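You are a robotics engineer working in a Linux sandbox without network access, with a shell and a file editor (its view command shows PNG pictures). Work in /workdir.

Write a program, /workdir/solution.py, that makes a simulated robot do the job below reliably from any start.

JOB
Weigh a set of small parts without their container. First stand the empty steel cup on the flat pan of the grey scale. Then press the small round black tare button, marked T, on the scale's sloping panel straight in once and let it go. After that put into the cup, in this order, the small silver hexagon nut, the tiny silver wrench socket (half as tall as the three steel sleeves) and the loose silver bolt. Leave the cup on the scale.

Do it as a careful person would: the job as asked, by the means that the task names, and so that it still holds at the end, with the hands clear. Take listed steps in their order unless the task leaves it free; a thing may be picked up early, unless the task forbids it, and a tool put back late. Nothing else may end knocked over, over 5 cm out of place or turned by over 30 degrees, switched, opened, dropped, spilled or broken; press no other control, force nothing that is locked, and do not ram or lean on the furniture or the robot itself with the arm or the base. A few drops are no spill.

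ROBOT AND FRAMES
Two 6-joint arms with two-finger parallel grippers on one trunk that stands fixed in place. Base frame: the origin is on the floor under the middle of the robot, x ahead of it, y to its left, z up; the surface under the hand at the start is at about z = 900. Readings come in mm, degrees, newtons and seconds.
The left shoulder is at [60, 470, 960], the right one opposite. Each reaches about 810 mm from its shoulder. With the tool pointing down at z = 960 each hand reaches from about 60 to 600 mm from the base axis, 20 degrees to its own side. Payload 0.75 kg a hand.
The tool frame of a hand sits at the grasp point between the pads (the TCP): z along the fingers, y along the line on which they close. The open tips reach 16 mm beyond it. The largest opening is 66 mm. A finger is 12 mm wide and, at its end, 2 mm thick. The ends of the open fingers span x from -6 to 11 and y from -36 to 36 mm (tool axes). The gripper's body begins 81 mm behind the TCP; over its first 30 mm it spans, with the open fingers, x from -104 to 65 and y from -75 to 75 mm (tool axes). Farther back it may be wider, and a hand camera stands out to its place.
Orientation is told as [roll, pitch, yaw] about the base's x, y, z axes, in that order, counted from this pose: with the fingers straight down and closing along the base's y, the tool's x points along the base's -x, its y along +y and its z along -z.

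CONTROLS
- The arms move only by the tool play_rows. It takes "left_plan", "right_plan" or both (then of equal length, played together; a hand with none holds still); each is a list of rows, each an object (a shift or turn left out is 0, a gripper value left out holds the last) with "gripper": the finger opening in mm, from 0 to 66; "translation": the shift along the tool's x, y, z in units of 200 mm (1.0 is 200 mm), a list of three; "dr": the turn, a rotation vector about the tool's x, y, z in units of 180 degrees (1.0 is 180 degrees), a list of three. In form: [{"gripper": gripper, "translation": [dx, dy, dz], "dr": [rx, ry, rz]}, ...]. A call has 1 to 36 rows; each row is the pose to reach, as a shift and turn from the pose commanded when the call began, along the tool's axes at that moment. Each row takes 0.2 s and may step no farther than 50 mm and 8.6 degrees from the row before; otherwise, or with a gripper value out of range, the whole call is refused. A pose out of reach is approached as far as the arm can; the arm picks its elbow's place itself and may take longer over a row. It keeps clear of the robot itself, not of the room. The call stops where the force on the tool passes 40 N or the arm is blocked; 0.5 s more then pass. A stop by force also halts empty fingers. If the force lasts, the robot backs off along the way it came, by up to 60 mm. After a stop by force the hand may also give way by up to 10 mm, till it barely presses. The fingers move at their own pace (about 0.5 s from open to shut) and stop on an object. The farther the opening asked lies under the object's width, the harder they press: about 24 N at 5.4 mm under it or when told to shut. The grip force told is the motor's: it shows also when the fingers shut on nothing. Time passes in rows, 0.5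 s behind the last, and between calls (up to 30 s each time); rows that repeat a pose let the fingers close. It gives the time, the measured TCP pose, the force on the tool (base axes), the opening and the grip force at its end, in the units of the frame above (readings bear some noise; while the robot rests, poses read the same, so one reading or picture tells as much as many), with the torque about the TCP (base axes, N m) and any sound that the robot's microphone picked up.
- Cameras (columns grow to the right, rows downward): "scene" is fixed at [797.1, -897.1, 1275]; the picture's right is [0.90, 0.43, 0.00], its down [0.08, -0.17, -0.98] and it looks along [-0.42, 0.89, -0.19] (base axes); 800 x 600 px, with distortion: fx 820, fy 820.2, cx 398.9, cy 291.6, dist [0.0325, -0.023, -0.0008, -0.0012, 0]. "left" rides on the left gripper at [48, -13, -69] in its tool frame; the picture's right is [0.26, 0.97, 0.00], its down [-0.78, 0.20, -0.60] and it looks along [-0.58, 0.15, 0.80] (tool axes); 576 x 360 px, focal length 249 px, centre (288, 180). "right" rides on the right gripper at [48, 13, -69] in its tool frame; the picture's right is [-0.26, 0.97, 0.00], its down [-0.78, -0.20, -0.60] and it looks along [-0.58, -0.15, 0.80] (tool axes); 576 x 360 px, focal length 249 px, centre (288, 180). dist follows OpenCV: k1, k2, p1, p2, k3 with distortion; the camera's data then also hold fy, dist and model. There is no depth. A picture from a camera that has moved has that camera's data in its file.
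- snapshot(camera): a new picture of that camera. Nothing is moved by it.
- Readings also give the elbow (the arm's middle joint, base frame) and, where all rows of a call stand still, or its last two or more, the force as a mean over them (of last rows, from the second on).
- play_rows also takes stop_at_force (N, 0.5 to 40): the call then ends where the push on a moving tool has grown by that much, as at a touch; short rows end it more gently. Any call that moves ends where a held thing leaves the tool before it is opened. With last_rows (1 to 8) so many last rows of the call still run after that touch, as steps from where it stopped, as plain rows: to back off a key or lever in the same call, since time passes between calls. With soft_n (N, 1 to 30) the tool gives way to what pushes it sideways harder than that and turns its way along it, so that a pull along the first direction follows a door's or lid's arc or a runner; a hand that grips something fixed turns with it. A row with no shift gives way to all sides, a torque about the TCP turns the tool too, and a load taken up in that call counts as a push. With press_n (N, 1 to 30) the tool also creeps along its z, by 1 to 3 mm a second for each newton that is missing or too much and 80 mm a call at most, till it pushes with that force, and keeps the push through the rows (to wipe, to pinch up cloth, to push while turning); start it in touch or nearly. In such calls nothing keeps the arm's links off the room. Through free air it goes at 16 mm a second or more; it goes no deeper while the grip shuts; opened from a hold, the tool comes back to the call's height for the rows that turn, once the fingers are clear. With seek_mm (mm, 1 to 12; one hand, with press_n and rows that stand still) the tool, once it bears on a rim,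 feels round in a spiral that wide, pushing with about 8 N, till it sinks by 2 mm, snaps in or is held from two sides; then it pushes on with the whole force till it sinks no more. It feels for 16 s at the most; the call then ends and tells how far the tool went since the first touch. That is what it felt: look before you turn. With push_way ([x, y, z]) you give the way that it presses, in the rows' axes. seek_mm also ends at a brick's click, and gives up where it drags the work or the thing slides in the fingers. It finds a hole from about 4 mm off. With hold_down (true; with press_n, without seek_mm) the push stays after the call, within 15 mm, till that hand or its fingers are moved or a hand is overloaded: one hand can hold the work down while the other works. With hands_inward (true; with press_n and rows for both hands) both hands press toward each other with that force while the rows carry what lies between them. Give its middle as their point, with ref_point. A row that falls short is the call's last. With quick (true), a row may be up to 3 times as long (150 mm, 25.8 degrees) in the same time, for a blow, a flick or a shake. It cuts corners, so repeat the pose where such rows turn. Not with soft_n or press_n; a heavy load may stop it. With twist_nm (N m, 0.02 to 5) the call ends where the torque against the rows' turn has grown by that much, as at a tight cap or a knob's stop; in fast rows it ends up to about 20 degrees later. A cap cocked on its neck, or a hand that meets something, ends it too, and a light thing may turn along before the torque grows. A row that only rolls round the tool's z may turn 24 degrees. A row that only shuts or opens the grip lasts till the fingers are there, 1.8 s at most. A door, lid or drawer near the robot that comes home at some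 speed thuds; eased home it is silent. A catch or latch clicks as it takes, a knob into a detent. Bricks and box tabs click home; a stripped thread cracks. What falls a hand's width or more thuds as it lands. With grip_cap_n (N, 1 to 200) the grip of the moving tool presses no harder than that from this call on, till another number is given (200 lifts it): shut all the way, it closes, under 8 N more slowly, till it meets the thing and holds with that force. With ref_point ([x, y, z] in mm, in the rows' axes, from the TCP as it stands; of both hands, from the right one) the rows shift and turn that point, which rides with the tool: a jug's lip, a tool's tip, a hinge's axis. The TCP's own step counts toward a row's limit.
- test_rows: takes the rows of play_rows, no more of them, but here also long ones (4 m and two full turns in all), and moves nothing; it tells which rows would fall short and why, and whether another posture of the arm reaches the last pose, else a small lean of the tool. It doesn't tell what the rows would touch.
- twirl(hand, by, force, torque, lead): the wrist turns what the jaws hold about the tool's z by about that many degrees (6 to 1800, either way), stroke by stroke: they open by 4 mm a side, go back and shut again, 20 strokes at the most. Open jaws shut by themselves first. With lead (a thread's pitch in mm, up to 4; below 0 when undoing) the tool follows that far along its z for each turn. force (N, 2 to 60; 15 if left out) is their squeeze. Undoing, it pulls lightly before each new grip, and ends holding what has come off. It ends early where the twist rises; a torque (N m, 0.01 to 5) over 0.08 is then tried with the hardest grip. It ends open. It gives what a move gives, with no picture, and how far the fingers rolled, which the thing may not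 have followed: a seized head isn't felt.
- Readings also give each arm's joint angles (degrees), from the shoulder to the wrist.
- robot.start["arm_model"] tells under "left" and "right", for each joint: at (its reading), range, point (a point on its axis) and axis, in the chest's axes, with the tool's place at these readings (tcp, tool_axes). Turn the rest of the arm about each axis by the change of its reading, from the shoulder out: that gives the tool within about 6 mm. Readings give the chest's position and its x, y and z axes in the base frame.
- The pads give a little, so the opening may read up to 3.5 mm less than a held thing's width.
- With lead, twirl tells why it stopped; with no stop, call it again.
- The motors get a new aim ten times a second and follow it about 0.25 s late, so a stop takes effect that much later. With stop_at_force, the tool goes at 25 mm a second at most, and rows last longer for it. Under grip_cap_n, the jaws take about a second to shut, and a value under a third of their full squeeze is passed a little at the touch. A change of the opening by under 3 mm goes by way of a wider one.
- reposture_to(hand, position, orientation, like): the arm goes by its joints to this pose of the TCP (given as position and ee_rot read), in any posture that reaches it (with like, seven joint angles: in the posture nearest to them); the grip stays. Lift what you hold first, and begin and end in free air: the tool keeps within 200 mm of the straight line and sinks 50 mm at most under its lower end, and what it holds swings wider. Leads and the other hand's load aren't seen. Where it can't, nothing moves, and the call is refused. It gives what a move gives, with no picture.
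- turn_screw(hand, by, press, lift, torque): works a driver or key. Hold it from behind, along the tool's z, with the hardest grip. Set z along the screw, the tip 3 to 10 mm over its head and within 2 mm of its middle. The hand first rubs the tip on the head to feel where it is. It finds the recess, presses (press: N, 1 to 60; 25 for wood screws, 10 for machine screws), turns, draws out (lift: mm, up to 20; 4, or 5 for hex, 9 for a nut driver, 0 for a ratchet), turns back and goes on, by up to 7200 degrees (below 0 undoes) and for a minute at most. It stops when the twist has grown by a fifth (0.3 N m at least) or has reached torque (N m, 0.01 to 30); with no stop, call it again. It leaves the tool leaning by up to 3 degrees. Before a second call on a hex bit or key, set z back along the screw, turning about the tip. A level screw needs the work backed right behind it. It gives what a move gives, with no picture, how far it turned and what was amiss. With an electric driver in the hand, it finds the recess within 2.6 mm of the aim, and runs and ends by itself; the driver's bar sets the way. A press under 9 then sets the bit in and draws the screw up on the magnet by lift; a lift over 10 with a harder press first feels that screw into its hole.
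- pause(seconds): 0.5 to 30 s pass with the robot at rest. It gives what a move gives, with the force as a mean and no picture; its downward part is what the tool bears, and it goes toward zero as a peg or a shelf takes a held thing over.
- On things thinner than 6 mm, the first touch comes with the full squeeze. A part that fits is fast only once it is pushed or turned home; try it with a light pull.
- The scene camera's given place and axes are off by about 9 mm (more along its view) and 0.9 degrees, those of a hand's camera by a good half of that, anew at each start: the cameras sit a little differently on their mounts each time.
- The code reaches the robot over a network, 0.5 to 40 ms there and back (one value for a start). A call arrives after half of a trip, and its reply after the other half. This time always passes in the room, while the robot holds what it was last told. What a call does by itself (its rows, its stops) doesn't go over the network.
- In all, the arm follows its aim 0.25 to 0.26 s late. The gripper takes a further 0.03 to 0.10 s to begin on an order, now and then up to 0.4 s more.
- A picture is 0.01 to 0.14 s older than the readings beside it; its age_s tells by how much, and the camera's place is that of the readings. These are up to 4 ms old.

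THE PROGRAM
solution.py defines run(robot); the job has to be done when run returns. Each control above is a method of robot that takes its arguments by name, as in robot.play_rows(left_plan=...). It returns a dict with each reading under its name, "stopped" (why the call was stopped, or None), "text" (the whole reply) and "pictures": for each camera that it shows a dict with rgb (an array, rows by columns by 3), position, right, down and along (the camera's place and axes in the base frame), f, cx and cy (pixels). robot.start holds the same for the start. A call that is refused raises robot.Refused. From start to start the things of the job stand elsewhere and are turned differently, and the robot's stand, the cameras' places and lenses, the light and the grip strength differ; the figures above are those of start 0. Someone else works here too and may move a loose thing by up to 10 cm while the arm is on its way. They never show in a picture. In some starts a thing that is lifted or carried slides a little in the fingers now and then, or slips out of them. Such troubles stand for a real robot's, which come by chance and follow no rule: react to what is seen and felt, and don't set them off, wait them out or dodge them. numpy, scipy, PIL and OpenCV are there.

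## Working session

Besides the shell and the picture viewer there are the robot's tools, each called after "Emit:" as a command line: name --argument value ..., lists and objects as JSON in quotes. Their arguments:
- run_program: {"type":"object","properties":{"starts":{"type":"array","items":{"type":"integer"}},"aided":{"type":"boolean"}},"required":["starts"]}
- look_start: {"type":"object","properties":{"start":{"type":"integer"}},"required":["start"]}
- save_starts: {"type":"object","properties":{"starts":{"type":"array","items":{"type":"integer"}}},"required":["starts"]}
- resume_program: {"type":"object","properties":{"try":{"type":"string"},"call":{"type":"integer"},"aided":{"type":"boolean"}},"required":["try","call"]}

Start 0 reads:
time: 0.0
left_position: [255.1, 139.2, 1162.3]
left_ee_rot: [0.4, 0.3, 0.0]
left_ft_force: [-0.3, 0.7, -1.1]
left_ft_torque: [-0.02, 0.01, 0.0]
left_finger_gap: 65.9
left_finger_force: 0.0
left_joint angles: [59.4, 9.7, 0.0, 57.5, 0.1, 113.4, 59.4]
left_elbow: [116.1, 375.9, 1246.2]
right_position: [269.7, -106.5, 1161.8]
right_ee_rot: [-0.5, 0.2, -0.1]
right_ft_force: [0.5, 0.2, -0.1]
right_ft_torque: [0.0, -0.01, 0.02]
right_finger_gap: 65.9
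right_finger_force: 0.1
right_joint angles: [60.0, 19.2, 0.0, 43.4, -0.1, 117.9, 60.0]
right_elbow: [137.0, -336.2, 1224.0]
chest position: [-0.0, -0.0, 960.1]
chest axes: [[1.0, -0.0002, 0.0], [0.0002, 1.0, 0.0], [0.0, 0.0, 1.0]]
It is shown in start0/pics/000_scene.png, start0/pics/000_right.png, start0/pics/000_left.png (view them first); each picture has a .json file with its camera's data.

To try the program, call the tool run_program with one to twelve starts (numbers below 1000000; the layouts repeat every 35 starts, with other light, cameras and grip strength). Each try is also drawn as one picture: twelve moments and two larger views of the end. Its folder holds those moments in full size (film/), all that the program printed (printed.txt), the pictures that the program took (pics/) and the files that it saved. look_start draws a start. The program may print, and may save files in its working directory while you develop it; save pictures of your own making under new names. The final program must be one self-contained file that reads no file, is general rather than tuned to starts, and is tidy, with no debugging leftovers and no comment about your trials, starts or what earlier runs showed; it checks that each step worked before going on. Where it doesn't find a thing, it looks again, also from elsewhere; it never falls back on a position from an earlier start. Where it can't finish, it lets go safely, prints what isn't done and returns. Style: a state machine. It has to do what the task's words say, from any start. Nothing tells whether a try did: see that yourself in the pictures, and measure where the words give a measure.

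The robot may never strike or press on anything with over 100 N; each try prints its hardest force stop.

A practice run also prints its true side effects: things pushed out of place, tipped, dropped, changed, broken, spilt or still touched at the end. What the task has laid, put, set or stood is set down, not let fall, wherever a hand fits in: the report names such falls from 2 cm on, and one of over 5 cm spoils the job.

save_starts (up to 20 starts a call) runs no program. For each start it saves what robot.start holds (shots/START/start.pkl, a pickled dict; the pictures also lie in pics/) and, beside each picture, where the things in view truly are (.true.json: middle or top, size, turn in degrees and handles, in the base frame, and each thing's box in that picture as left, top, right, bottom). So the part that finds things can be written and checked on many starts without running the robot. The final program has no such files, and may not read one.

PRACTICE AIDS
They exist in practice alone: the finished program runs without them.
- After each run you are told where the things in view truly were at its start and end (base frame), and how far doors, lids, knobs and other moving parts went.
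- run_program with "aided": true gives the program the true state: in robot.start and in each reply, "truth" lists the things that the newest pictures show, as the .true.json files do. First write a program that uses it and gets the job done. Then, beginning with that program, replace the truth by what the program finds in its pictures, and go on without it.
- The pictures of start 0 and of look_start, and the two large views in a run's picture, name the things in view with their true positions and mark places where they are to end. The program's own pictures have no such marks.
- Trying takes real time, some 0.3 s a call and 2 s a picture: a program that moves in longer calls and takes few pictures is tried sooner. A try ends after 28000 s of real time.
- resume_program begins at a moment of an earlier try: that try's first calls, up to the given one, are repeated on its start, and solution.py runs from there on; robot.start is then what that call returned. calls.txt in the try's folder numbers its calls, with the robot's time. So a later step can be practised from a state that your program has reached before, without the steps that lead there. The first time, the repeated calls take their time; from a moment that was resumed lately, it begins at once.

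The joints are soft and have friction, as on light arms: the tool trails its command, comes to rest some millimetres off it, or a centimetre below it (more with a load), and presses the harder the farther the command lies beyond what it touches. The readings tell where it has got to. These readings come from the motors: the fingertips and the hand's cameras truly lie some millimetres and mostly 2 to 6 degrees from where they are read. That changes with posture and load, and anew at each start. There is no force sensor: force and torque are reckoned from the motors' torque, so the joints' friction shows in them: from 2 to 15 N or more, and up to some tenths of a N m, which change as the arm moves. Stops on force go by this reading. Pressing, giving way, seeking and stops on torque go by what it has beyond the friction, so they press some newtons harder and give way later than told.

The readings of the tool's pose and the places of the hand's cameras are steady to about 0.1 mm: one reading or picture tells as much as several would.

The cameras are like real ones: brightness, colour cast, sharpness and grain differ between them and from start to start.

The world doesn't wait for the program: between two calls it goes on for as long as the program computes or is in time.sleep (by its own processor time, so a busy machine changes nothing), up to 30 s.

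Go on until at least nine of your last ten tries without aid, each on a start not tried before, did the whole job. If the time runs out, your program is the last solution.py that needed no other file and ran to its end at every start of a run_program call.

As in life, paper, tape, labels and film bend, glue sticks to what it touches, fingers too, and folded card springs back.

```bash
cd /workdir; ls -laR . | head -50; cat start0/pics/*.json; nproc; free -g; python3 -c "import cv2, scipy, numpy; print(cv2.__version__, scipy.__version__, numpy.__version__)"; pip list 2>/dev/null
```

```text
.:
total 16
drwxr-xr-x  4 agent agent 4096 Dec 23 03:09 .
drwxr-xr-x 22 root  root  4096 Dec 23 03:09 ..
drwxr-xr-x  2 agent agent 4096 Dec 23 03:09 pics
drwxr-xr-x  3 agent agent 4096 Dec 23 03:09 start0

./pics:
total 8
drwxr-xr-x 2 agent agent 4096 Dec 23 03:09 .
drwxr-xr-x 4 agent agent 4096 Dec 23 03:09 ..

./start0:
total 12
drwxr-xr-x 3 agent agent 4096 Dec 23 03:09 .
drwxr-xr-x 4 agent agent 4096 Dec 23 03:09 ..
drwxr-xr-x 2 agent agent 4096 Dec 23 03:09 pics

./start0/pics:
total 1220
drwxr-xr-x 2 agent agent   4096 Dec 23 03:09 .
drwxr-xr-x 3 agent agent   4096 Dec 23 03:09 ..
-rw-r--r-- 1 agent agent    196 Jan  1  1970 000_left.json
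-rw-r--r-- 1 agent agent 308376 Jan  1  1970 000_left.png
-rw-r--r-- 1 agent agent    196 Jan  1  1970 000_right.json
-rw-r--r-- 1 agent agent 269948 Jan  1  1970 000_right.png
-rw-r--r-- 1 agent agent    275 Jan  1  1970 000_scene.json
-rw-r--r-- 1 agent agent 645824 Jan  1  1970 000_scene.png
{"position": [207.4, 125.6, 1232.1], "right": [-0.2558, 0.9667, 0.0083], "down": [0.7786, 0.2009, 0.5945], "along": [0.5731, 0.1585, -0.8041], "f": 248.6, "cx": 288.0, "cy": 180.0, "age_s": 0.018}{"position": [222.0, -93.0, 1231.9], "right": [0.257, 0.9664, -0.0092], "down": [0.777, -0.2009, 0.5966], "along": [0.5747, -0.1605, -0.8025], "f": 248.6, "cx": 288.0, "cy": 180.0, "age_s": 0.033}{"position": [797.1, -897.1, 1275.0], "right": [0.9028, 0.4301, 0.0], "down": [0.0815, -0.1711, -0.9819], "along": [-0.4223, 0.8864, -0.1895], "f": 820.0, "cx": 398.9, "cy": 291.6, "fy": 820.2, "dist": [0.0325, -0.023, -0.0008, -0.0012, 0], "model": "radial", "age_s": 0.107}2
               total        used        free      shared  buff/cache   available
Mem:               3           0           3           0           0           3
Swap:              0           0           0
4.12.0 1.16.1 2.3.5
```

View /workdir/start0/pics/000_scene.png

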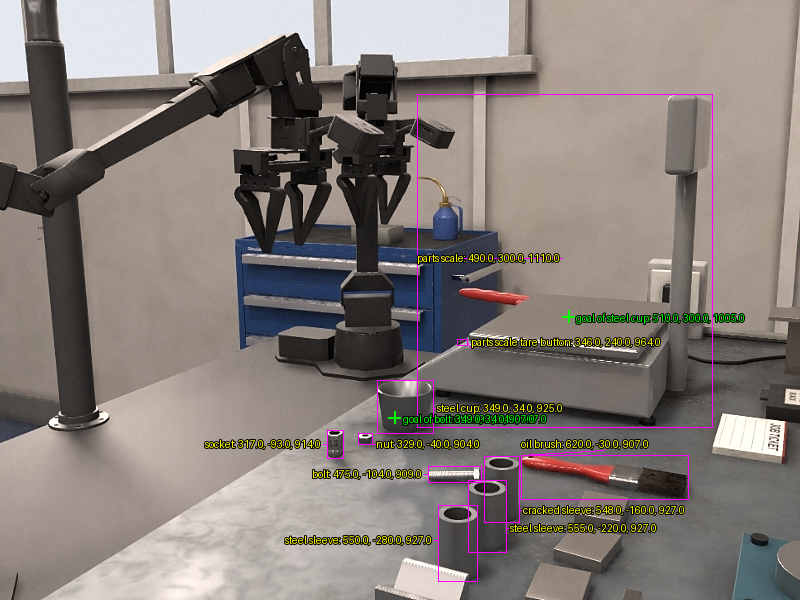

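View /workdir/start0/pics/000_right.png

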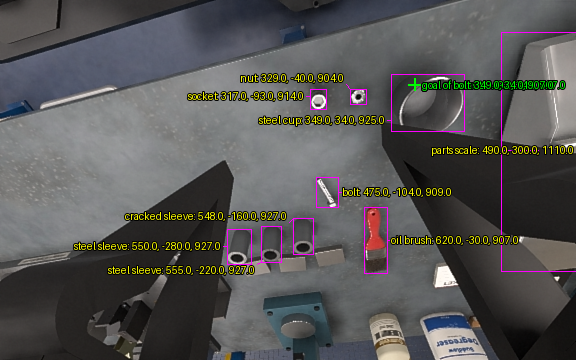

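View /workdir/start0/pics/000_left.png

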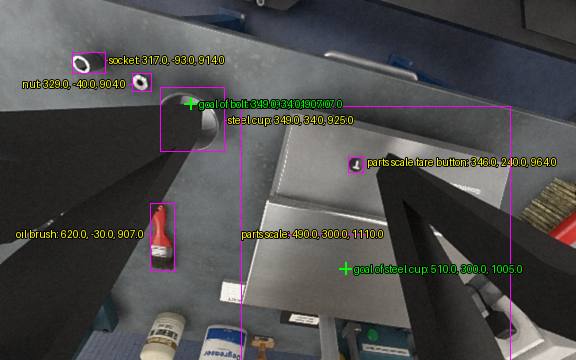

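Emit:
save_starts --starts '[0,1,2,3,4,5,6,7,8,9,10,11,12,13,14,15,16,17,18,19]'

```text
shots/0: start.pkl, pics/000_scene.true.json, pics/000_right.true.json, pics/000_left.true.json
shots/1: start.pkl, pics/000_scene.true.json, pics/000_right.true.json, pics/000_left.true.json
shots/2: start.pkl, pics/000_scene.true.json, pics/000_right.true.json, pics/000_left.true.json
shots/3: start.pkl, pics/000_scene.true.json, pics/000_right.true.json, pics/000_left.true.json
shots/4: start.pkl, pics/000_scene.true.json, pics/000_right.true.json, pics/000_left.true.json
shots/5: start.pkl, pics/000_scene.true.json, pics/000_right.true.json, pics/000_left.true.json
shots/6: start.pkl, pics/000_scene.true.json, pics/000_right.true.json, pics/000_left.true.json
shots/7: start.pkl, pics/000_scene.true.json, pics/000_right.true.json, pics/000_left.true.json
shots/8: start.pkl, pics/000_scene.true.json, pics/000_right.true.json, pics/000_left.true.json
shots/9: start.pkl, pics/000_scene.true.json, pics/000_right.true.json, pics/000_left.true.json
shots/10: start.pkl, pics/000_scene.true.json, pics/000_right.true.json, pics/000_left.true.json
shots/11: start.pkl, pics/000_scene.true.json, pics/000_right.true.json, pics/000_left.true.json
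shots/12: start.pkl, pics/000_scene.true.json, pics/000_right.true.json, pics/000_left.true.json
shots/13: start.pkl, pics/000_scene.true.json, pics/000_right.true.json, pics/000_left.true.json
shots/14: start.pkl, pics/000_scene.true.json, pics/000_right.true.json, pics/000_left.true.json
shots/15: start.pkl, pics/000_scene.true.json, pics/000_right.true.json, pics/000_left.true.json
shots/16: start.pkl, pics/000_scene.true.json, pics/000_right.true.json, pics/000_left.true.json
shots/17: start.pkl, pics/000_scene.true.json, pics/000_right.true.json, pics/000_left.true.json
shots/18: start.pkl, pics/000_scene.true.json, pics/000_right.true.json, pics/000_left.true.json
shots/19: start.pkl, pics/000_scene.true.json, pics/000_right.true.json, pics/000_left.true.json
```

```bash
cd /workdir; ls shots/0 shots/0/pics; cat shots/0/pics/000_scene.true.json; echo; cat shots/0/pics/000_left.true.json; python3 -c "
import pickle
d=pickle.load(open('shots/0/start.pkl','rb'))
for k,v in d.items():
    if k!='pictures': print(k, repr(v))
for k,v in d['pictures'].items(): print(k,{a:(b if a!='rgb' else b.shape) for a,b in v.items()})
"
```

```text
shots/0:
pics
start.pkl

shots/0/pics:
000_left.json
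000_left.png
000_left.true.json
000_right.json
000_right.png
000_right.true.json
000_scene.json
000_scene.png
000_scene.true.json
{"time_s": 0.0, "things": [{"name": "steel cup", "centre": [349.0, 34.0, 925.0], "size": [72.0, 70.0, 50.0], "yaw": 154.0, "tilt": 0, "foot_top_z": [900.0, 950.0], "box": [377, 380, 433, 433]}, {"name": "parts scale pan", "top": [510.0, 300.0, 1005.0], "size": [296.0, 220.0], "yaw": -90.0}, {"name": "parts scale tare button", "centre": [346.0, 240.0, 964.0], "handles": [[346.0, 240.0, 966.0]], "moves": "slides", "axis": [0.51, 0.0, -0.86], "now": -0.0, "shut_open": [0.0, 2.0], "box": [457, 339, 467, 345]}, {"name": "nut", "centre": [329.0, -40.0, 904.0], "size": [19.0, 16.0, 8.0], "yaw": -167.0, "tilt": 0, "foot_top_z": [900.0, 908.0], "box": [358, 433, 372, 444]}, {"name": "socket", "centre": [317.0, -93.0, 914.0], "size": [19.0, 18.0, 28.0], "yaw": 18.0, "tilt": 0, "foot_top_z": [900.0, 928.0], "box": [327, 430, 343, 458]}, {"name": "bolt", "centre": [475.0, -104.0, 909.0], "size": [58.0, 20.0, 17.0], "yaw": -164.0, "tilt": 0, "foot_top_z": [900.0, 917.0], "box": [428, 466, 481, 482]}, {"name": "parts scale", "centre": [490.0, 300.0, 1110.0], "size": [320.0, 360.0, 420.0], "yaw": -90.0, "tilt": 0, "foot_top_z": [900.0, 1320.0], "box": [417, 94, 712, 427]}, {"name": "cracked sleeve", "centre": [548.0, -160.0, 927.0], "size": [34.0, 34.0, 55.0], "yaw": -50.0, "tilt": 0, "foot_top_z": [900.0, 955.0], "box": [484, 456, 519, 522]}, {"name": "steel sleeve", "centre": [555.0, -220.0, 927.0], "size": [34.0, 34.0, 55.0], "yaw": -70.0, "tilt": 0, "foot_top_z": [900.0, 955.0], "box": [468, 480, 506, 552]}, {"name": "steel sleeve", "centre": [550.0, -280.0, 927.0], "size": [34.0, 34.0, 55.0], "yaw": -90.0, "tilt": 0, "foot_top_z": [900.0, 955.0], "box":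 [438, 505, 477, 581]}, {"name": "oil brush", "centre": [620.0, -30.0, 907.0], "size": [176.0, 41.0, 13.0], "yaw": 0.0, "tilt": 0, "foot_top_z": [900.0, 913.0], "handles": [[569.0, -30.0, 906.0]], "box": [521, 455, 688, 499]}]}
{"time_s": 0.0, "things": [{"name": "steel cup", "centre": [349.0, 34.0, 925.0], "size": [72.0, 70.0, 50.0], "yaw": 154.0, "tilt": 0, "foot_top_z": [900.0, 950.0], "box": [160, 87, 224, 151]}, {"name": "parts scale pan", "top": [510.0, 300.0, 1005.0], "size": [296.0, 220.0], "yaw": -90.0}, {"name": "parts scale tare button", "centre": [346.0, 240.0, 964.0], "handles": [[346.0, 240.0, 966.0]], "moves": "slides", "axis": [0.51, 0.0, -0.86], "now": -0.0, "shut_open": [0.0, 2.0], "box": [348, 157, 363, 172]}, {"name": "nut", "centre": [329.0, -40.0, 904.0], "size": [19.0, 16.0, 8.0], "yaw": -167.0, "tilt": 0, "foot_top_z": [900.0, 908.0], "box": [132, 73, 151, 91]}, {"name": "socket", "centre": [317.0, -93.0, 914.0], "size": [19.0, 18.0, 28.0], "yaw": 18.0, "tilt": 0, "foot_top_z": [900.0, 928.0], "box": [72, 52, 105, 73]}, {"name": "bolt", "centre": [475.0, -104.0, 909.0], "size": [58.0, 20.0, 17.0], "yaw": -164.0, "tilt": 0, "foot_top_z": [900.0, 917.0]}, {"name": "parts scale", "centre": [490.0, 300.0, 1110.0], "size": [320.0, 360.0, 420.0], "yaw": -90.0, "tilt": 0, "foot_top_z": [900.0, 1320.0], "box": [241, 106, 510, 360]}, {"name": "cracked sleeve", "centre": [548.0, -160.0, 927.0], "size": [34.0, 34.0, 55.0], "yaw": -50.0, "tilt": 0, "foot_top_z": [900.0, 955.0]}, {"name": "steel sleeve", "centre": [555.0, -220.0, 927.0], "size": [34.0, 34.0, 55.0], "yaw": -70.0, "tilt": 0, "foot_top_z": [900.0, 955.0]}, {"name": "steel sleeve", "centre": [550.0, -280.0, 927.0], "size": [34.0, 34.0, 55.0], "yaw": -90.0, "tilt": 0, "foot_top_z": [900.0, 955.0]},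 {"name": "oil brush", "centre": [620.0, -30.0, 907.0], "size": [176.0, 41.0, 13.0], "yaw": 0.0, "tilt": 0, "foot_top_z": [900.0, 913.0], "handles": [[569.0, -30.0, 906.0]], "box": [150, 203, 174, 271]}]}stopped None
text 'time: 0.0\nleft_position: [255.1, 139.2, 1162.3]\nleft_ee_rot: [0.4, 0.3, 0.0]\nleft_ft_force: [-0.3, 0.7, -1.1]\nleft_ft_torque: [-0.02, 0.01, 0.0]\nleft_finger_gap: 65.9\nleft_finger_force: 0.0\nleft_joint angles: [59.4, 9.7, 0.0, 57.5, 0.1, 113.4, 59.4]\nleft_elbow: [116.1, 375.9, 1246.2]\nright_position: [269.7, -106.5, 1161.8]\nright_ee_rot: [-0.5, 0.2, -0.1]\nright_ft_force: [0.5, 0.2, -0.1]\nright_ft_torque: [0.0, -0.01, 0.02]\nright_finger_gap: 65.9\nright_finger_force: 0.1\nright_joint angles: [60.0, 19.2, 0.0, 43.4, -0.1, 117.9, 60.0]\nright_elbow: [137.0, -336.2, 1224.0]\nchest position: [-0.0, -0.0, 960.1]\nchest axes: [[1.0, -0.0002, 0.0], [0.0002, 1.0, 0.0], [0.0, 0.0, 1.0]]'
time 0.0
left_position [255.1, 139.2, 1162.3]
left_ee_rot [0.4, 0.3, 0.0]
left_ft_force [-0.3, 0.7, -1.1]
left_ft_torque [-0.02, 0.01, 0.0]
left_finger_gap 65.9
left_finger_force 0.0
left_joint angles [59.4, 9.7, 0.0, 57.5, 0.1, 113.4, 59.4]
left_elbow [116.1, 375.9, 1246.2]
right_position [269.7, -106.5, 1161.8]
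right_ee_rot [-0.5, 0.2, -0.1]
right_ft_force [0.5, 0.2, -0.1]
right_ft_torque [0.0, -0.01, 0.02]
right_finger_gap 65.9
right_finger_force 0.1
right_joint angles [60.0, 19.2, 0.0, 43.4, -0.1, 117.9, 60.0]
right_elbow [137.0, -336.2, 1224.0]
chest position [-0.0, -0.0, 960.1]
chest axes [[1.0, -0.0002, 0.0], [0.0002, 1.0, 0.0], [0.0, 0.0, 1.0]]
arm_model {'left': {'at': [59.42, 9.74, 0.01, 57.45, 0.1, 113.38, 59.4], 'range': [[-175.0, 175.0], [-104.0, 70.0], [0.0, 0.0], [2.0, 178.0], [-175.0, 175.0], [-105.0, 126.0], [-175.0, 175.0]], 'point': [[60.0, 470.0, -48.0], [60.0, 470.0, 0.0], [60.0, 470.0, 0.0], [115.7, 375.8, 285.6], [209.5, 217.1, 363.1], [256.4, 137.7, 401.9], [255.7, 138.5, 297.2]], 'axis': [[0.0, 0.0, -1.0], [0.8609, 0.5088, 0.0], [0.0, 0.0, 0.0], [0.8609, 0.5088, 0.0], [-0.469, 0.7936, -0.3877], [0.8613, 0.5082, -0.0016], [0.0064, -0.0077, 1.0]], 'slides': [False, False, False, False, False, False, False], 'tcp': [255.2, 139.2, 202.2], 'tool_axes': [[-1.0, 0.0002, 0.0056], [0.0002, 1.0, 0.0077], [-0.0056, 0.0077, -1.0]]}, 'right': {'at': [60.03, 19.25, 0.0, 43.41, -0.05, 117.91, 60.01], 'range': [[-175.0, 175.0], [-104.0, 70.0], [0.0, 0.0], [2.0, 178.0], [-175.0, 175.0], [-105.0, 126.0], [-175.0, 175.0]], 'point': [[60.0, -470.0, -48.1], [60.0, -470.0, 0.0], [60.0, -470.0, 0.0], [137.5, -335.6, 263.6], [226.2, -181.7, 355.5], [270.6, -104.8, 401.4], [270.2, -105.7, 296.7]], 'axis': [[0.0, 0.0, 1.0], [-0.8663, 0.4995, 0.0], [0.0, 0.0, 0.0], [-0.8663, 0.4995, 0.0], [0.4437, 0.7695, 0.4593], [-0.8661, 0.4999, -0.0008], [-0.0043, -0.009, -1.0]], 'slides': [False, False, False, False, False, False, False], 'tcp': [269.8, -106.6, 201.7], 'tool_axes': [[-1.0, 0.0009, 0.0035], [0.0009, 1.0, -0.009], [-0.0035, -0.009, -1.0]]}}
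scene {'position': array([ 797.1, -897.1, 1275. ]), 'right': array([0.9028, 0.4301, 0.    ]), 'down': array([ 0.0815, -0.1711, -0.9819]), 'along': array([-0.4223,  0.8864, -0.1895]), 'f': 820.0, 'cx': 398.9, 'cy': 291.6, 'fy': 820.2, 'dist': array([ 0.0325, -0.023 , -0.0008, -0.0012,  0.    ]), 'model': 'radial', 'age_s': 0.107, 'rgb': (600, 800, 3)}
right {'position': array([ 222. ,  -93. , 1231.9]), 'right': array([ 0.257 ,  0.9664, -0.0092]), 'down': array([ 0.777 , -0.2009,  0.5966]), 'along': array([ 0.5747, -0.1605, -0.8025]), 'f': 248.6, 'cx': 288.0, 'cy': 180.0, 'age_s': 0.033, 'rgb': (360, 576, 3)}
left {'position': array([ 207.4,  125.6, 1232.1]), 'right': array([-0.2558,  0.9667,  0.0083]), 'down': array([0.7786, 0.2009, 0.5945]), 'along': array([ 0.5731,  0.1585, -0.8041]), 'f': 248.6, 'cx': 288.0, 'cy': 180.0, 'age_s': 0.018, 'rgb': (360, 576, 3)}
```

Emit:
save_starts --starts '[20,21,22,23,24,25,26,27,28,29,30,31,32,33,34,35,36,37,38,39]'

```text
shots/20: start.pkl, pics/000_scene.true.json, pics/000_right.true.json, pics/000_left.true.json
shots/21: start.pkl, pics/000_scene.true.json, pics/000_right.true.json, pics/000_left.true.json
shots/22: start.pkl, pics/000_scene.true.json, pics/000_right.true.json, pics/000_left.true.json
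shots/23: start.pkl, pics/000_scene.true.json, pics/000_right.true.json, pics/000_left.true.json
shots/24: start.pkl, pics/000_scene.true.json, pics/000_right.true.json, pics/000_left.true.json
shots/25: start.pkl, pics/000_scene.true.json, pics/000_right.true.json, pics/000_left.true.json
shots/26: start.pkl, pics/000_scene.true.json, pics/000_right.true.json, pics/000_left.true.json
shots/27: start.pkl, pics/000_scene.true.json, pics/000_right.true.json, pics/000_left.true.json
shots/28: start.pkl, pics/000_scene.true.json, pics/000_right.true.json, pics/000_left.true.json
shots/29: start.pkl, pics/000_scene.true.json, pics/000_right.true.json, pics/000_left.true.json
shots/30: start.pkl, pics/000_scene.true.json, pics/000_right.true.json, pics/000_left.true.json
shots/31: start.pkl, pics/000_scene.true.json, pics/000_right.true.json, pics/000_left.true.json
shots/32: start.pkl, pics/000_scene.true.json, pics/000_right.true.json, pics/000_left.true.json
shots/33: start.pkl, pics/000_scene.true.json, pics/000_right.true.json, pics/000_left.true.json
shots/34: start.pkl, pics/000_scene.true.json, pics/000_right.true.json, pics/000_left.true.json
shots/35: start.pkl, pics/000_scene.true.json, pics/000_right.true.json, pics/000_left.true.json
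shots/36: start.pkl, pics/000_scene.true.json, pics/000_right.true.json, pics/000_left.true.json
shots/37: start.pkl, pics/000_scene.true.json, pics/000_right.true.json, pics/000_left.true.json
shots/38: start.pkl, pics/000_scene.true.json, pics/000_right.true.json, pics/000_left.true.json
shots/39: start.pkl, pics/000_scene.true.json, pics/000_right.true.json, pics/000_left.true.json
```

```bash
cd /workdir; cat > tl.py <<'E'
import json,pickle,glob,os
import numpy as np
def truth(s):
    T={}
    for c in ('scene','left','right'):
        for t in json.load(open(f'shots/{s}/pics/000_{c}.true.json'))['things']:
            k=t['name']
            if k=='steel sleeve': k=k+str(t['centre'])
            T.setdefault(k,t)
    return T
def start(s): return pickle.load(open(f'shots/{s}/start.pkl','rb'))
E
python3 -c "
from tl import *
for s in range(40):
    T=truth(s); d=start(s)
    print(s, d['left_position'],d['right_position'],d['chest position'], d['arm_model']['left']['point'][1],d['arm_model']['right']['point'][1], d['pictures']['scene']['position'])
    for k in ['steel cup','nut','socket','bolt','parts scale','parts scale pan','parts scale tare button']:
        t=T.get(k)
        if t: print('   ',k,t.get('centre',t.get('top')),t.get('size'),t.get('yaw'),t.get('tilt'),t.get('axis',''))
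        else: print('   ',k,'none')
    print('    ',[ (k,t.get('centre')) if 'steel sl' not in k else k for k,t in T.items() if k not in ['steel cup','nut','socket','bolt','parts scale','parts scale pan','parts scale tare button']])
" > all.txt; head -110 all.txt
```

```text
0 [255.1, 139.2, 1162.3] [269.7, -106.5, 1161.8] [-0.0, -0.0, 960.1] [60.0, 470.0, 0.0] [60.0, -470.0, 0.0] [ 797.1 -897.1 1275. ]
    steel cup [349.0, 34.0, 925.0] [72.0, 70.0, 50.0] 154.0 0 
    nut [329.0, -40.0, 904.0] [19.0, 16.0, 8.0] -167.0 0 
    socket [317.0, -93.0, 914.0] [19.0, 18.0, 28.0] 18.0 0 
    bolt [475.0, -104.0, 909.0] [58.0, 20.0, 17.0] -164.0 0 
    parts scale [490.0, 300.0, 1110.0] [320.0, 360.0, 420.0] -90.0 0 
    parts scale pan [510.0, 300.0, 1005.0] [296.0, 220.0] -90.0 None 
    parts scale tare button [346.0, 240.0, 964.0] None None None [0.51, 0.0, -0.86]
     [('cracked sleeve', [548.0, -160.0, 927.0]), 'steel sleeve[555.0, -220.0, 927.0]', 'steel sleeve[550.0, -280.0, 927.0]', ('oil brush', [620.0, -30.0, 907.0])]
1 [257.9, 133.4, 1162.3] [273.9, -96.8, 1161.9] [0.0, -0.1, 960.0] [60.0, 470.0, 0.0] [60.0, -470.0, 0.0] [ 599.6 -643.3 1219.6]
    steel cup [474.0, 67.0, 925.0] [72.0, 70.0, 50.0] 20.0 0 
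    nut [370.0, 22.0, 904.0] [19.0, 16.0, 8.0] -69.0 0 
    socket [321.0, -51.0, 914.0] [19.0, 18.0, 28.0] 164.0 0 
    bolt [394.0, -121.0, 909.0] [58.0, 20.0, 17.0] 86.0 0 
    parts scale [490.0, 300.0, 1110.0] [320.0, 360.0, 420.0] -90.0 0 
    parts scale pan [510.0, 300.0, 1005.0] [296.0, 220.0] -90.0 None 
    parts scale tare button [346.0, 240.0, 964.0] None None None [0.51, 0.0, -0.86]
     [('cracked sleeve', [548.0, -160.0, 927.0]), 'steel sleeve[555.0, -220.0, 927.0]', 'steel sleeve[550.0, -280.0, 927.0]', ('oil brush', [620.0, -30.0, 907.0]), ('steel blank', [640.0, -120.0, 906.0])]
2 [312.0, 279.2, 1162.7] [300.8, -470.1, 1158.2] [-0.1, 0.0, 960.0] [60.0, 470.0, 0.0] [60.0, -470.0, 0.0] [ 536.8 -855.1 1391.6]
    steel cup [597.0, 164.0, 925.0] [72.0, 70.0, 50.0] 111.0 0 
    nut [287.0, 172.0, 904.0] [19.0, 16.0, 8.0] -6.0 0 
    socket [268.0, -11.0, 914.0] [19.0, 18.0, 28.0] -4.0 0 
    bolt [362.0, 17.0, 909.0] [58.0, 20.0, 17.0] 2.0 0 
    parts scale [490.0, 400.0, 1110.0] [320.0, 360.0, 420.0] -90.0 0 
    parts scale pan [510.0, 400.0, 1005.0] [296.0, 220.0] -90.0 None 
    parts scale tare button [346.0, 340.0, 964.0] None None None [0.51, 0.0, -0.86]
     [('vee block', [575.0, -430.0, 944.0]), ('setup block', [565.0, -675.0, 934.0]), 'steel sleeve[550.0, -180.0, 927.0]']
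3 [279.3, 217.6, 1162.3] [300.6, -470.2, 1158.4] [-0.0, -0.1, 960.1] [60.0, 470.0, 0.0] [60.0, -470.0, 0.0] [ 683.8 -855.5 1337. ]
    steel cup [508.0, 104.0, 925.0] [72.0, 70.0, 50.0] 10.0 0 
    nut [441.0, 51.0, 904.0] [19.0, 16.0, 8.0] 18.0 0 
    socket [475.0, -78.0, 914.0] [19.0, 18.0, 28.0] 96.0 0 
    bolt [410.0, -77.0, 909.0] [58.0, 20.0, 17.0] -171.0 0 
    parts scale [540.0, 350.0, 1110.0] [320.0, 360.0, 420.0] -90.0 0 
    parts scale pan [560.0, 350.0, 1005.0] [296.0, 220.0] -90.0 None 
    parts scale tare button [396.0, 290.0, 964.0] None None None [0.51, 0.0, -0.86]
     [('vee block', [625.0, -480.0, 944.0]), 'steel sleeve[600.0, -230.0, 927.0]', ('right bench drawer', [494.0, -469.0, 754.0])]
4 [253.4, 139.9, 1162.3] [271.6, -102.5, 1161.4] [-0.1, -0.0, 959.9] [60.0, 470.0, 0.0] [60.0, -470.0, 0.0] [ 587.5 -602.2 1267.4]
    steel cup [518.0, -28.0, 925.0] [72.0, 70.0, 50.0] 6.0 0 
    nut [417.0, -4.0, 904.0] [19.0, 16.0, 8.0] 94.0 0 
    socket [319.0, -65.0, 914.0] [19.0, 18.0, 28.0] 166.0 0 
    bolt [437.0, -89.0, 909.0] [58.0, 20.0, 17.0] -116.0 0 
    parts scale [540.0, 350.0, 1110.0] [320.0, 360.0, 420.0] -90.0 0 
    parts scale pan [560.0, 350.0, 1005.0] [296.0, 220.0] -90.0 None 
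    parts scale tare button [397.0, 290.0, 964.0] None None None [0.51, 0.0, -0.86]
     [('cracked sleeve', [598.0, -110.0, 927.0]), 'steel sleeve[605.0, -170.0, 927.0]', 'steel sleeve[600.0, -230.0, 927.0]']
5 [302.9, 289.0, 1162.8] [300.7, -470.2, 1158.7] [0.0, 0.1, 960.2] [60.0, 470.0, 0.0] [60.0, -470.0, 0.0] [ 582.2 -825.2 1456.8]
    steel cup [597.0, 150.0, 925.0] [72.0, 70.0, 50.0] -180.0 0 
    nut [370.0, 200.0, 904.0] [19.0, 16.0, 8.0] 38.0 0 
    socket [291.0, 87.0, 914.0] [19.0, 18.0, 28.0] -2.0 0 
    bolt [350.0, 72.0, 909.0] [58.0, 20.0, 17.0] 44.0 0 
    parts scale [490.0, 400.0, 1110.0] [320.0, 360.0, 420.0] -90.0 0 
    parts scale pan [510.0, 400.0, 1005.0] [296.0, 220.0] -90.0 None 
    parts scale tare button [346.0, 340.0, 964.0] None None None [0.51, 0.0, -0.86]
     [('vee block', [575.0, -430.0, 944.0]), ('setup block', [565.0, -675.0, 934.0]), 'steel sleeve[550.0, -180.0, 927.0]']
6 [271.3, 228.1, 1162.7] [300.6, -470.4, 1158.2] [-0.0, 0.2, 959.9] [60.0, 470.0, 0.0] [60.0, -470.0, 0.0] [ 752.5 -784.8 1427.4]
    steel cup [413.0, 83.0, 925.0] [72.0, 70.0, 50.0] -90.0 0 
    nut [353.0, -4.0, 904.0] [19.0, 16.0, 8.0] -85.0 0 
    socket [502.0, 132.0, 914.0] [19.0, 18.0, 28.0] -54.0 0 
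    bolt [485.0, -118.0, 909.0] [58.0, 20.0, 17.0] -2.0 0 
    parts scale [540.0, 350.0, 1110.0] [320.0, 360.0, 420.0] -90.0 0 
    parts scale pan [560.0, 350.0, 1005.0] [296.0, 220.0] -90.0 None 
    parts scale tare button [396.0, 290.0, 964.0] None None None [0.51, 0.0, -0.86]
     [('vee block', [625.0, -480.0, 944.0]), 'steel sleeve[600.0, -230.0, 927.0]', ('right bench drawer', [494.0, -469.0, 754.0])]
7 [307.3, 284.3, 1162.4] [300.7, -470.1, 1158.0] [-0.1, -0.0, 960.1] [60.0, 470.0, 0.0] [60.0, -470.0, 0.0] [ 701.  -770.4 1464.5]
    steel cup [583.0, 171.0, 925.0] [72.0, 70.0, 50.0] 112.0 0 
    nut [285.0, 182.0, 904.0] [19.0, 16.0, 8.0] -104.0 0 
    socket [321.0, -42.0, 914.0] [19.0, 18.0, 28.0] -74.0 0 
    bolt [436.0, 121.0, 909.0] [58.0, 20.0, 17.0] 168.0 0 
    parts scale [490.0, 400.0, 1110.0] [320.0, 360.0, 420.0] -90.0 0 
    parts scale pan [510.0, 400.0, 1005.0] [296.0, 220.0] -90.0 None 
    parts scale tare button [346.0, 340.0, 964.0] None None None [0.51, 0.0, -0.86]
     [('vee block', [575.0, -430.0, 944.0]), ('setup block', [565.0, -675.0, 934.0]), 'steel sleeve[550.0, -180.0, 927.0]']
8 [271.0, 104.5, 1161.5] [262.4, -125.1, 1162.0] [-0.1, 0.2, 959.9] [60.0, 470.0, 0.0] [60.0, -470.0, 0.0] [ 533.3 -620.4 1412.7]
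    steel cup [465.0, -55.0, 925.0] [72.0, 70.0, 50.0] 0.0 0 
    nut [321.0, -5.0, 904.0] [19.0, 16.0, 8.0] 171.0 0 
    socket [391.0, -5.0, 914.0] [19.0, 18.0, 28.0] -110.0 0 
    bolt [431.0, -181.0, 909.0] [58.0, 20.0, 17.0] 167.0 0 
    parts scale [490.0, 300.0, 1110.0] [320.0, 360.0, 420.0] -90.0 0 
    parts scale pan [510.0, 300.0, 1005.0] [296.0, 220.0] -90.0 None 
    parts scale tare button [346.0, 240.0, 964.0] None None None [0.51, 0.0, -0.86]
     [('cracked sleeve', [548.0, -160.0, 927.0]), 'steel sleeve[555.0, -220.0, 927.0]', 'steel sleeve[550.0, -280.0, 927.0]']
9 [289.2, 204.8, 1162.0] [300.6, -469.7, 1158.2] [-0.0, 0.1, 959.9] [60.0, 470.0, 0.0] [60.0, -470.0, 0.0] [-339.3  470.5 1337.5]
    steel cup [464.0, 77.0, 925.0] [72.0, 70.0, 50.0] -156.0 0 
    nut [426.0, -26.0, 904.0] [19.0, 16.0, 8.0] -101.0 0 
    socket [339.0, 8.0, 914.0] [19.0, 18.0, 28.0] -113.0 0 
    bolt [414.0, -113.0, 909.0] [58.0, 20.0, 17.0] 177.0 0 
    parts scale [490.0, 300.0, 1110.0] [320.0, 360.0, 420.0] -90.0 0 
    parts scale pan [510.0, 300.0, 1005.0] [296.0, 220.0] -90.0 None 
    parts scale tare button [346.0, 240.0, 964.0] None None None [0.51, 0.0, -0.86]
     [('vee block', [575.0, -530.0, 944.0]), 'steel sleeve[550.0, -280.0, 927.0]', 'steel sleeve[555.0, -220.0, 927.0]', ('right bench drawer', [444.0, -519.0, 754.0]), ('left bench drawer', [444.0, 271.0, 754.0]), ('hand brush', [339.0, 600.0, 939.0])]
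10 [313.9, 277.8, 1162.5] [300.6, -469.6, 1157.9] [-0.1, -0.0, 960.0] [60.0, 470.0, 0.0] [60.0, -470.0, 0.0] [  37.9 -843.1 1286.8]
    steel cup [524.0, 61.0, 925.0] [72.0, 70.0, 50.0] -12.0 0 
    nut [315.0, 209.0, 904.0] [19.0, 16.0, 8.0] -124.0 0 
    socket [339.0, 104.0, 914.0] [19.0, 18.0, 28.0] 10.0 0 
    bolt [434.0, 63.0, 909.0] [58.0, 20.0, 17.0] 11.0 0 
    parts scale [540.0, 350.0, 1110.0] [320.0, 360.0, 420.0] -90.0 0 
    parts scale pan [560.0, 350.0, 1005.0] [296.0, 220.0] -90.0 None 
    parts scale tare button [396.0, 290.0, 964.0] None None None [0.51, 0.0, -0.86]
     [('vee block', [625.0, -480.0, 944.0]), ('hand brush', [389.0, 650.0, 939.0]), ('right bench drawer', [494.0, -469.0, 754.0]), 'steel sleeve[600.0, -230.0, 927.0]', ('left bench drawer', [494.0, 321.0, 754.0])]
11 [267.5, 232.8, 1162.0] [300.9, -470.3, 1158.2] [0.1, -0.2, 960.0] [60.0, 470.0, 0.0] [60.0, -470.0, 0.0] [ 342.2  913.3 1355.9]
    steel cup [450.0, 84.0, 925.0] [72.0, 70.0, 50.0] -90.0 0 
    nut [354.0, 155.0, 904.0] [19.0, 16.0, 8.0] 154.0 0 
    socket [446.0, -37.0, 914.0] [19.0, 18.0, 28.0] -90.0 0 
    bolt [396.0, -41.0, 909.0] [58.0, 20.0, 17.0] -109.0 0 
    parts scale [540.0, 350.0, 1110.0] [320.0, 360.0, 420.0] -90.0 0 
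    parts scale pan [560.0, 350.0, 1005.0] [296.0, 220.0] -90.0 None 
    parts scale tare button [396.0, 290.0, 964.0] None None None [0.51, 0.0, -0.86]
     [('vee block', [625.0, -480.0, 944.0]), ('right bench drawer', [494.0, -469.0, 754.0]), 'steel sleeve[600.0, -230.0, 927.0]']
12 [302.1, 185.8, 1162.0] [300.7, -469.8, 1158.2] [-0.0, 0.2, 960.0] [60.0, 470.0, 0.0] [60.0, -470.0, 0.0] [ 944.7 -605.6 1438. ]
    steel cup [436.0, 54.0, 925.0] [72.0, 70.0, 50.0] -127.0 0 
```

```bash
cd /workdir; python3 -c "
from tl import *
for s in range(40):
    T=truth(s); d=start(s)
    o=[f'{s:2d}','L',np.round(d['left_position'][:2]).astype(int),'R',np.round(d['right_position'][:2]).astype(int),'cam',np.round(d['pictures']['scene']['position']).astype(int)]
    for k in ['steel cup','nut','socket','bolt','parts scale']:
        t=T.get(k)
        if t:
            c=np.array(t['centre']); 
            o+= [k[-4:],c[:2].astype(int)]
            if k in('bolt','parts scale'): o+=[int(t['yaw'])]
            if k!='parts scale': o+=['r%d'%np.hypot(c[0]-60,c[1]-470)]
            if t['tilt']: o+=['TILT',t['tilt']]
        else: o+=[k,'none']
    print(*o)
print(set((k,tuple(t.get('size',[])),tuple(t.get('foot_top_z',[]))) for s in range(40) for k,t in truth(s).items() if 'sleeve' not in k))
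"
python3 -c "
from PIL import Image
for j,rng in enumerate([range(1,13),range(13,25),range(25,37)]):
    im=Image.new('RGB',(576*3,360*4))
    for i,s in enumerate(rng):
        im.paste(Image.open(f'shots/{s}/pics/000_left.png'),(576*(i%3),360*(i//3)))
    im.save(f'/tmp/left{j}.png')
    im=Image.new('RGB',(533*3,400*4))
    for i,s in enumerate(rng):
        im.paste(Image.open(f'shots/{s}/pics/000_scene.png').resize((533,400)),(533*(i%3),400*(i//3)))
    im.save(f'/tmp/scene{j}.png')
"
```

```text
 0 L [255 139] R [ 270 -106] cam [ 797 -897 1275]  cup [349  34] r523 nut [329 -40] r576 cket [317 -93] r618 bolt [ 475 -104] -164 r708 cale [490 300] -90
 1 L [258 133] R [274 -97] cam [ 600 -643 1220]  cup [474  67] r577 nut [370  22] r544 cket [321 -51] r582 bolt [ 394 -121] 86 r678 cale [490 300] -90
 2 L [312 279] R [ 301 -470] cam [ 537 -855 1392]  cup [597 164] r618 nut [287 172] r374 cket [268 -11] r524 bolt [362  17] 2 r544 cale [490 400] -90
 3 L [279 218] R [ 301 -470] cam [ 684 -856 1337]  cup [508 104] r578 nut [441  51] r566 cket [475 -78] r687 bolt [410 -77] -171 r649 cale [540 350] -90
 4 L [253 140] R [ 272 -102] cam [ 588 -602 1267]  cup [518 -28] r676 nut [417  -4] r593 cket [319 -65] r594 bolt [437 -89] -116 r674 cale [540 350] -90
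 5 L [303 289] R [ 301 -470] cam [ 582 -825 1457]  cup [597 150] r625 nut [370 200] r411 cket [291  87] r447 bolt [350  72] 44 r492 cale [490 400] -90
 6 L [271 228] R [ 301 -470] cam [ 752 -785 1427]  cup [413  83] r523 nut [353  -4] r557 cket [502 132] r556 bolt [ 485 -118] -2 r725 cale [540 350] -90
 7 L [307 284] R [ 301 -470] cam [ 701 -770 1464]  cup [583 171] r602 nut [285 182] r365 cket [321 -42] r574 bolt [436 121] 168 r513 cale [490 400] -90
 8 L [271 104] R [ 262 -125] cam [ 533 -620 1413]  cup [465 -55] r663 nut [321  -5] r541 cket [391  -5] r578 bolt [ 431 -181] 167 r749 cale [490 300] -90
 9 L [289 205] R [ 301 -470] cam [-339  470 1338]  cup [464  77] r563 nut [426 -26] r616 cket [339   8] r539 bolt [ 414 -113] 177 r682 cale [490 300] -90
10 L [314 278] R [ 301 -470] cam [  38 -843 1287]  cup [524  61] r618 nut [315 209] r364 cket [339 104] r460 bolt [434  63] 11 r552 cale [540 350] -90
11 L [268 233] R [ 301 -470] cam [ 342  913 1356]  cup [450  84] r548 nut [354 155] r430 cket [446 -37] r637 bolt [396 -41] -109 r611 cale [540 350] -90
12 L [302 186] R [ 301 -470] cam [ 945 -606 1438]  cup [436  54] r560 nut [304 -21] r548 cket [ 301 -156] r670 bolt [417 -42] 119 r624 cale [490 300] -90
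13 L [293 200] R [ 300 -470] cam [ 577 -894 1280]  cup [527  23] r646 nut [426   5] r591 cket [324 -33] r568 bolt [444 -53] -102 r648 cale [540 250] -90
14 L [282 310] R [ 301 -470] cam [ 684 -841 1316]  cup [506 166] r539 nut [434 137] r500 cket [282 150] r389 bolt [340   1] 131 r546 cale [490 400] -90
15 L [301 348] R [ 300 -470] cam [   7 -823 1238]  cup [615 170] r630 nut [370 191] r417 cket [266  82] r439 bolt [423 -73] -139 r653 cale [490 400] -90
16 L [303 288] R [ 300 -470] cam [ 825 -707 1466]  cup [568 184] r582 nut [298 171] r382 cket [325 -16] r553 bolt [491  15] -102 r626 cale [490 400] -90
17 L [310 172] R [ 301 -470] cam [ 616 -799 1465]  cup [353  47] r514 nut [277  55] r468 cket [427   5] r592 bolt [491 -80] 104 r698 cale [490 300] -90
18 L [308 283] R [ 301 -470] cam [-447  385 1431]  cup [565 149] r598 nut [381 130] r467 cket [394  39] r545 bolt [456   8] 91 r608 cale [490 400] -90
19 L [302 185] R [ 301 -470] cam [ 740 -828 1299]  cup [465  90] r555 nut [331  -8] r549 cket [452   5] r608 bolt [446 -77] -31 r669 cale [540 350] -90
20 L [292 300] R [ 300 -470] cam [ 588 -877 1308]  cup [581 162] r605 nut [390  96] r498 cket [294  35] r493 bolt [507  15] 157 r637 cale [490 400] -90
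21 L [279 219] R [ 300 -470] cam [-619  688 1410]  cup [492  61] r594 nut [460 130] r524 cket [358 -58] r606 bolt [496 -75] 99 r697 cale [540 350] -90
22 L [290 303] R [ 301 -470] cam [ 1092 -1058  1534]  cup [516 190] r535 nut [505 260] r492 cket [402  85] r514 bolt [503  23] -159 r629 cale [540 450] -90
23 L [290 302] R [ 300 -471] cam [ 618 -855 1312]  cup [412  73] r530 nut [279 235] r321 cket [284 130] r407 bolt [392 -39] -82 r607 cale [490 400] -90
24 L [305 182] R [278 -84] cam [ 815 -515 1420]  cup [377  -3] r569 nut [463 -41] r650 cket [502 -54] r685 bolt [ 452 -187] -45 r765 cale [490 300] -90
25 L [272 227] R [ 301 -470] cam [ 644  954 1347]  cup [539  41] r643 nut [404  24] r563 cket [439  90] r536 bolt [460  14] -74 r606 cale [590 400] -90
26 L [309 282] R [ 300 -470] cam [  858 -1152  1336]  cup [574 167] r596 nut [346 127] r446 cket [450 164] r495 bolt [461 -66] -119 r669 cale [490 400] -90
27 L [270 230] R [ 301 -470] cam [ 879 -778 1383]  cup [545 155] r578 nut [407  81] r521 cket [394  25] r556 bolt [494   9] -125 r633 cale [590 400] -90
28 L [316 352] R [ 301 -470] cam [ 566 -824 1482]  cup [523 158] r558 nut [392 186] r436 cket [398 129] r480 bolt [390 -10] -43 r582 cale [490 400] -90
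29 L [284 308] R [ 300 -470] cam [ 603 -876 1248]  cup [538 274] r516 nut [305 236] r338 cket [390 307] r368 bolt [484  31] -93 r610 cale [490 500] -90
30 L [288 206] R [ 300 -470] cam [ 865 -815 1261]  cup [553 114] r608 nut [450 128] r518 cket [490 -82] r699 bolt [507 -20] 11 r663 cale [540 350] -90
31 L [304 183] R [278 -84] cam [ 894 -854 1425]  cup [428  76] r539 nut [263 -40] r548 cket [287  87] r445 bolt [ 438 -162] -31 r736 cale [490 300] -90
32 L [291 203] R [273 -99] cam [ 602 -633 1246]  cup [450  28] r589 nut [328 -83] r614 cket [375  95] r489 bolt [559 -88] 24 r748 cale [490 300] -90
33 L [273 318] R [ 300 -470] cam [  494 -1184  1541]  cup [496 177] r525 nut [268 220] r325 cket [398 133] r477 bolt [398 -45] 17 r616 cale [490 400] -90
34 L [315 276] R [ 300 -470] cam [ 949 -691 1403]  cup [517  65] r610 nut [383  99] r491 cket [441 106] r526 bolt [532 -16] 15 r677 cale [540 350] -90
35 L [266 117] R [ 301 -471] cam [ 959 -992 1606]  cup [349  34] r523 nut [329 -40] r576 cket [317 -93] r618 bolt [ 475 -104] -164 r708 cale [490 300] -90
36 L [293 200] R [277 -87] cam [ 259 -665 1239]  cup [474  67] r577 nut [370  22] r544 cket [321 -51] r582 bolt [ 394 -121] 86 r678 cale [490 300] -90
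37 L [291 301] R [ 301 -470] cam [ 317 -136 2046]  cup [597 164] r618 nut [287 172] r374 cket [268 -11] r524 bolt [362  17] 2 r544 cale [490 400] -90
38 L [295 196] R [ 300 -470] cam [ 476 -863 1432]  cup [508 104] r578 nut [441  51] r566 cket [475 -78] r687 bolt [410 -77] -171 r649 cale [540 350] -90
39 L [258 132] R [279 -80] cam [ 595 -594 1296]  cup [518 -28] r676 nut [417  -4] r593 cket [319 -65] r594 bolt [437 -89] -116 r674 cale [540 350] -90
{('socket', (19.0, 18.0, 28.0), (900.0, 928.0)), ('setup block', (75.0, 50.0, 25.0), (922.0, 947.0)), ('right bench drawer', (), ()), ('left bench drawer', (), ()), ('angle plate', (70.0, 60.0, 70.0), (922.0, 992.0)), ('parts scale', (320.0, 360.0, 420.0), (900.0, 1320.0)), ('vee block', (55.0, 50.0, 45.0), (922.0, 967.0)), ('steel cup', (72.0, 70.0, 50.0), (900.0, 950.0)), ('parts scale tare button', (), ()), ('vee block', (55.0, 50.0, 45.0), (900.0, 945.0)), ('steel blank', (56.0, 44.0, 12.0), (900.0, 912.0)), ('hand brush', (284.0, 36.0, 78.0), (900.0, 978.0)), ('parts scale pan', (296.0, 220.0), ()), ('nut', (19.0, 16.0, 8.0), (900.0, 908.0)), ('oil brush', (176.0, 41.0, 13.0), (900.0, 913.0)), ('bolt', (58.0, 20.0, 17.0), (900.0, 917.0))}
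```

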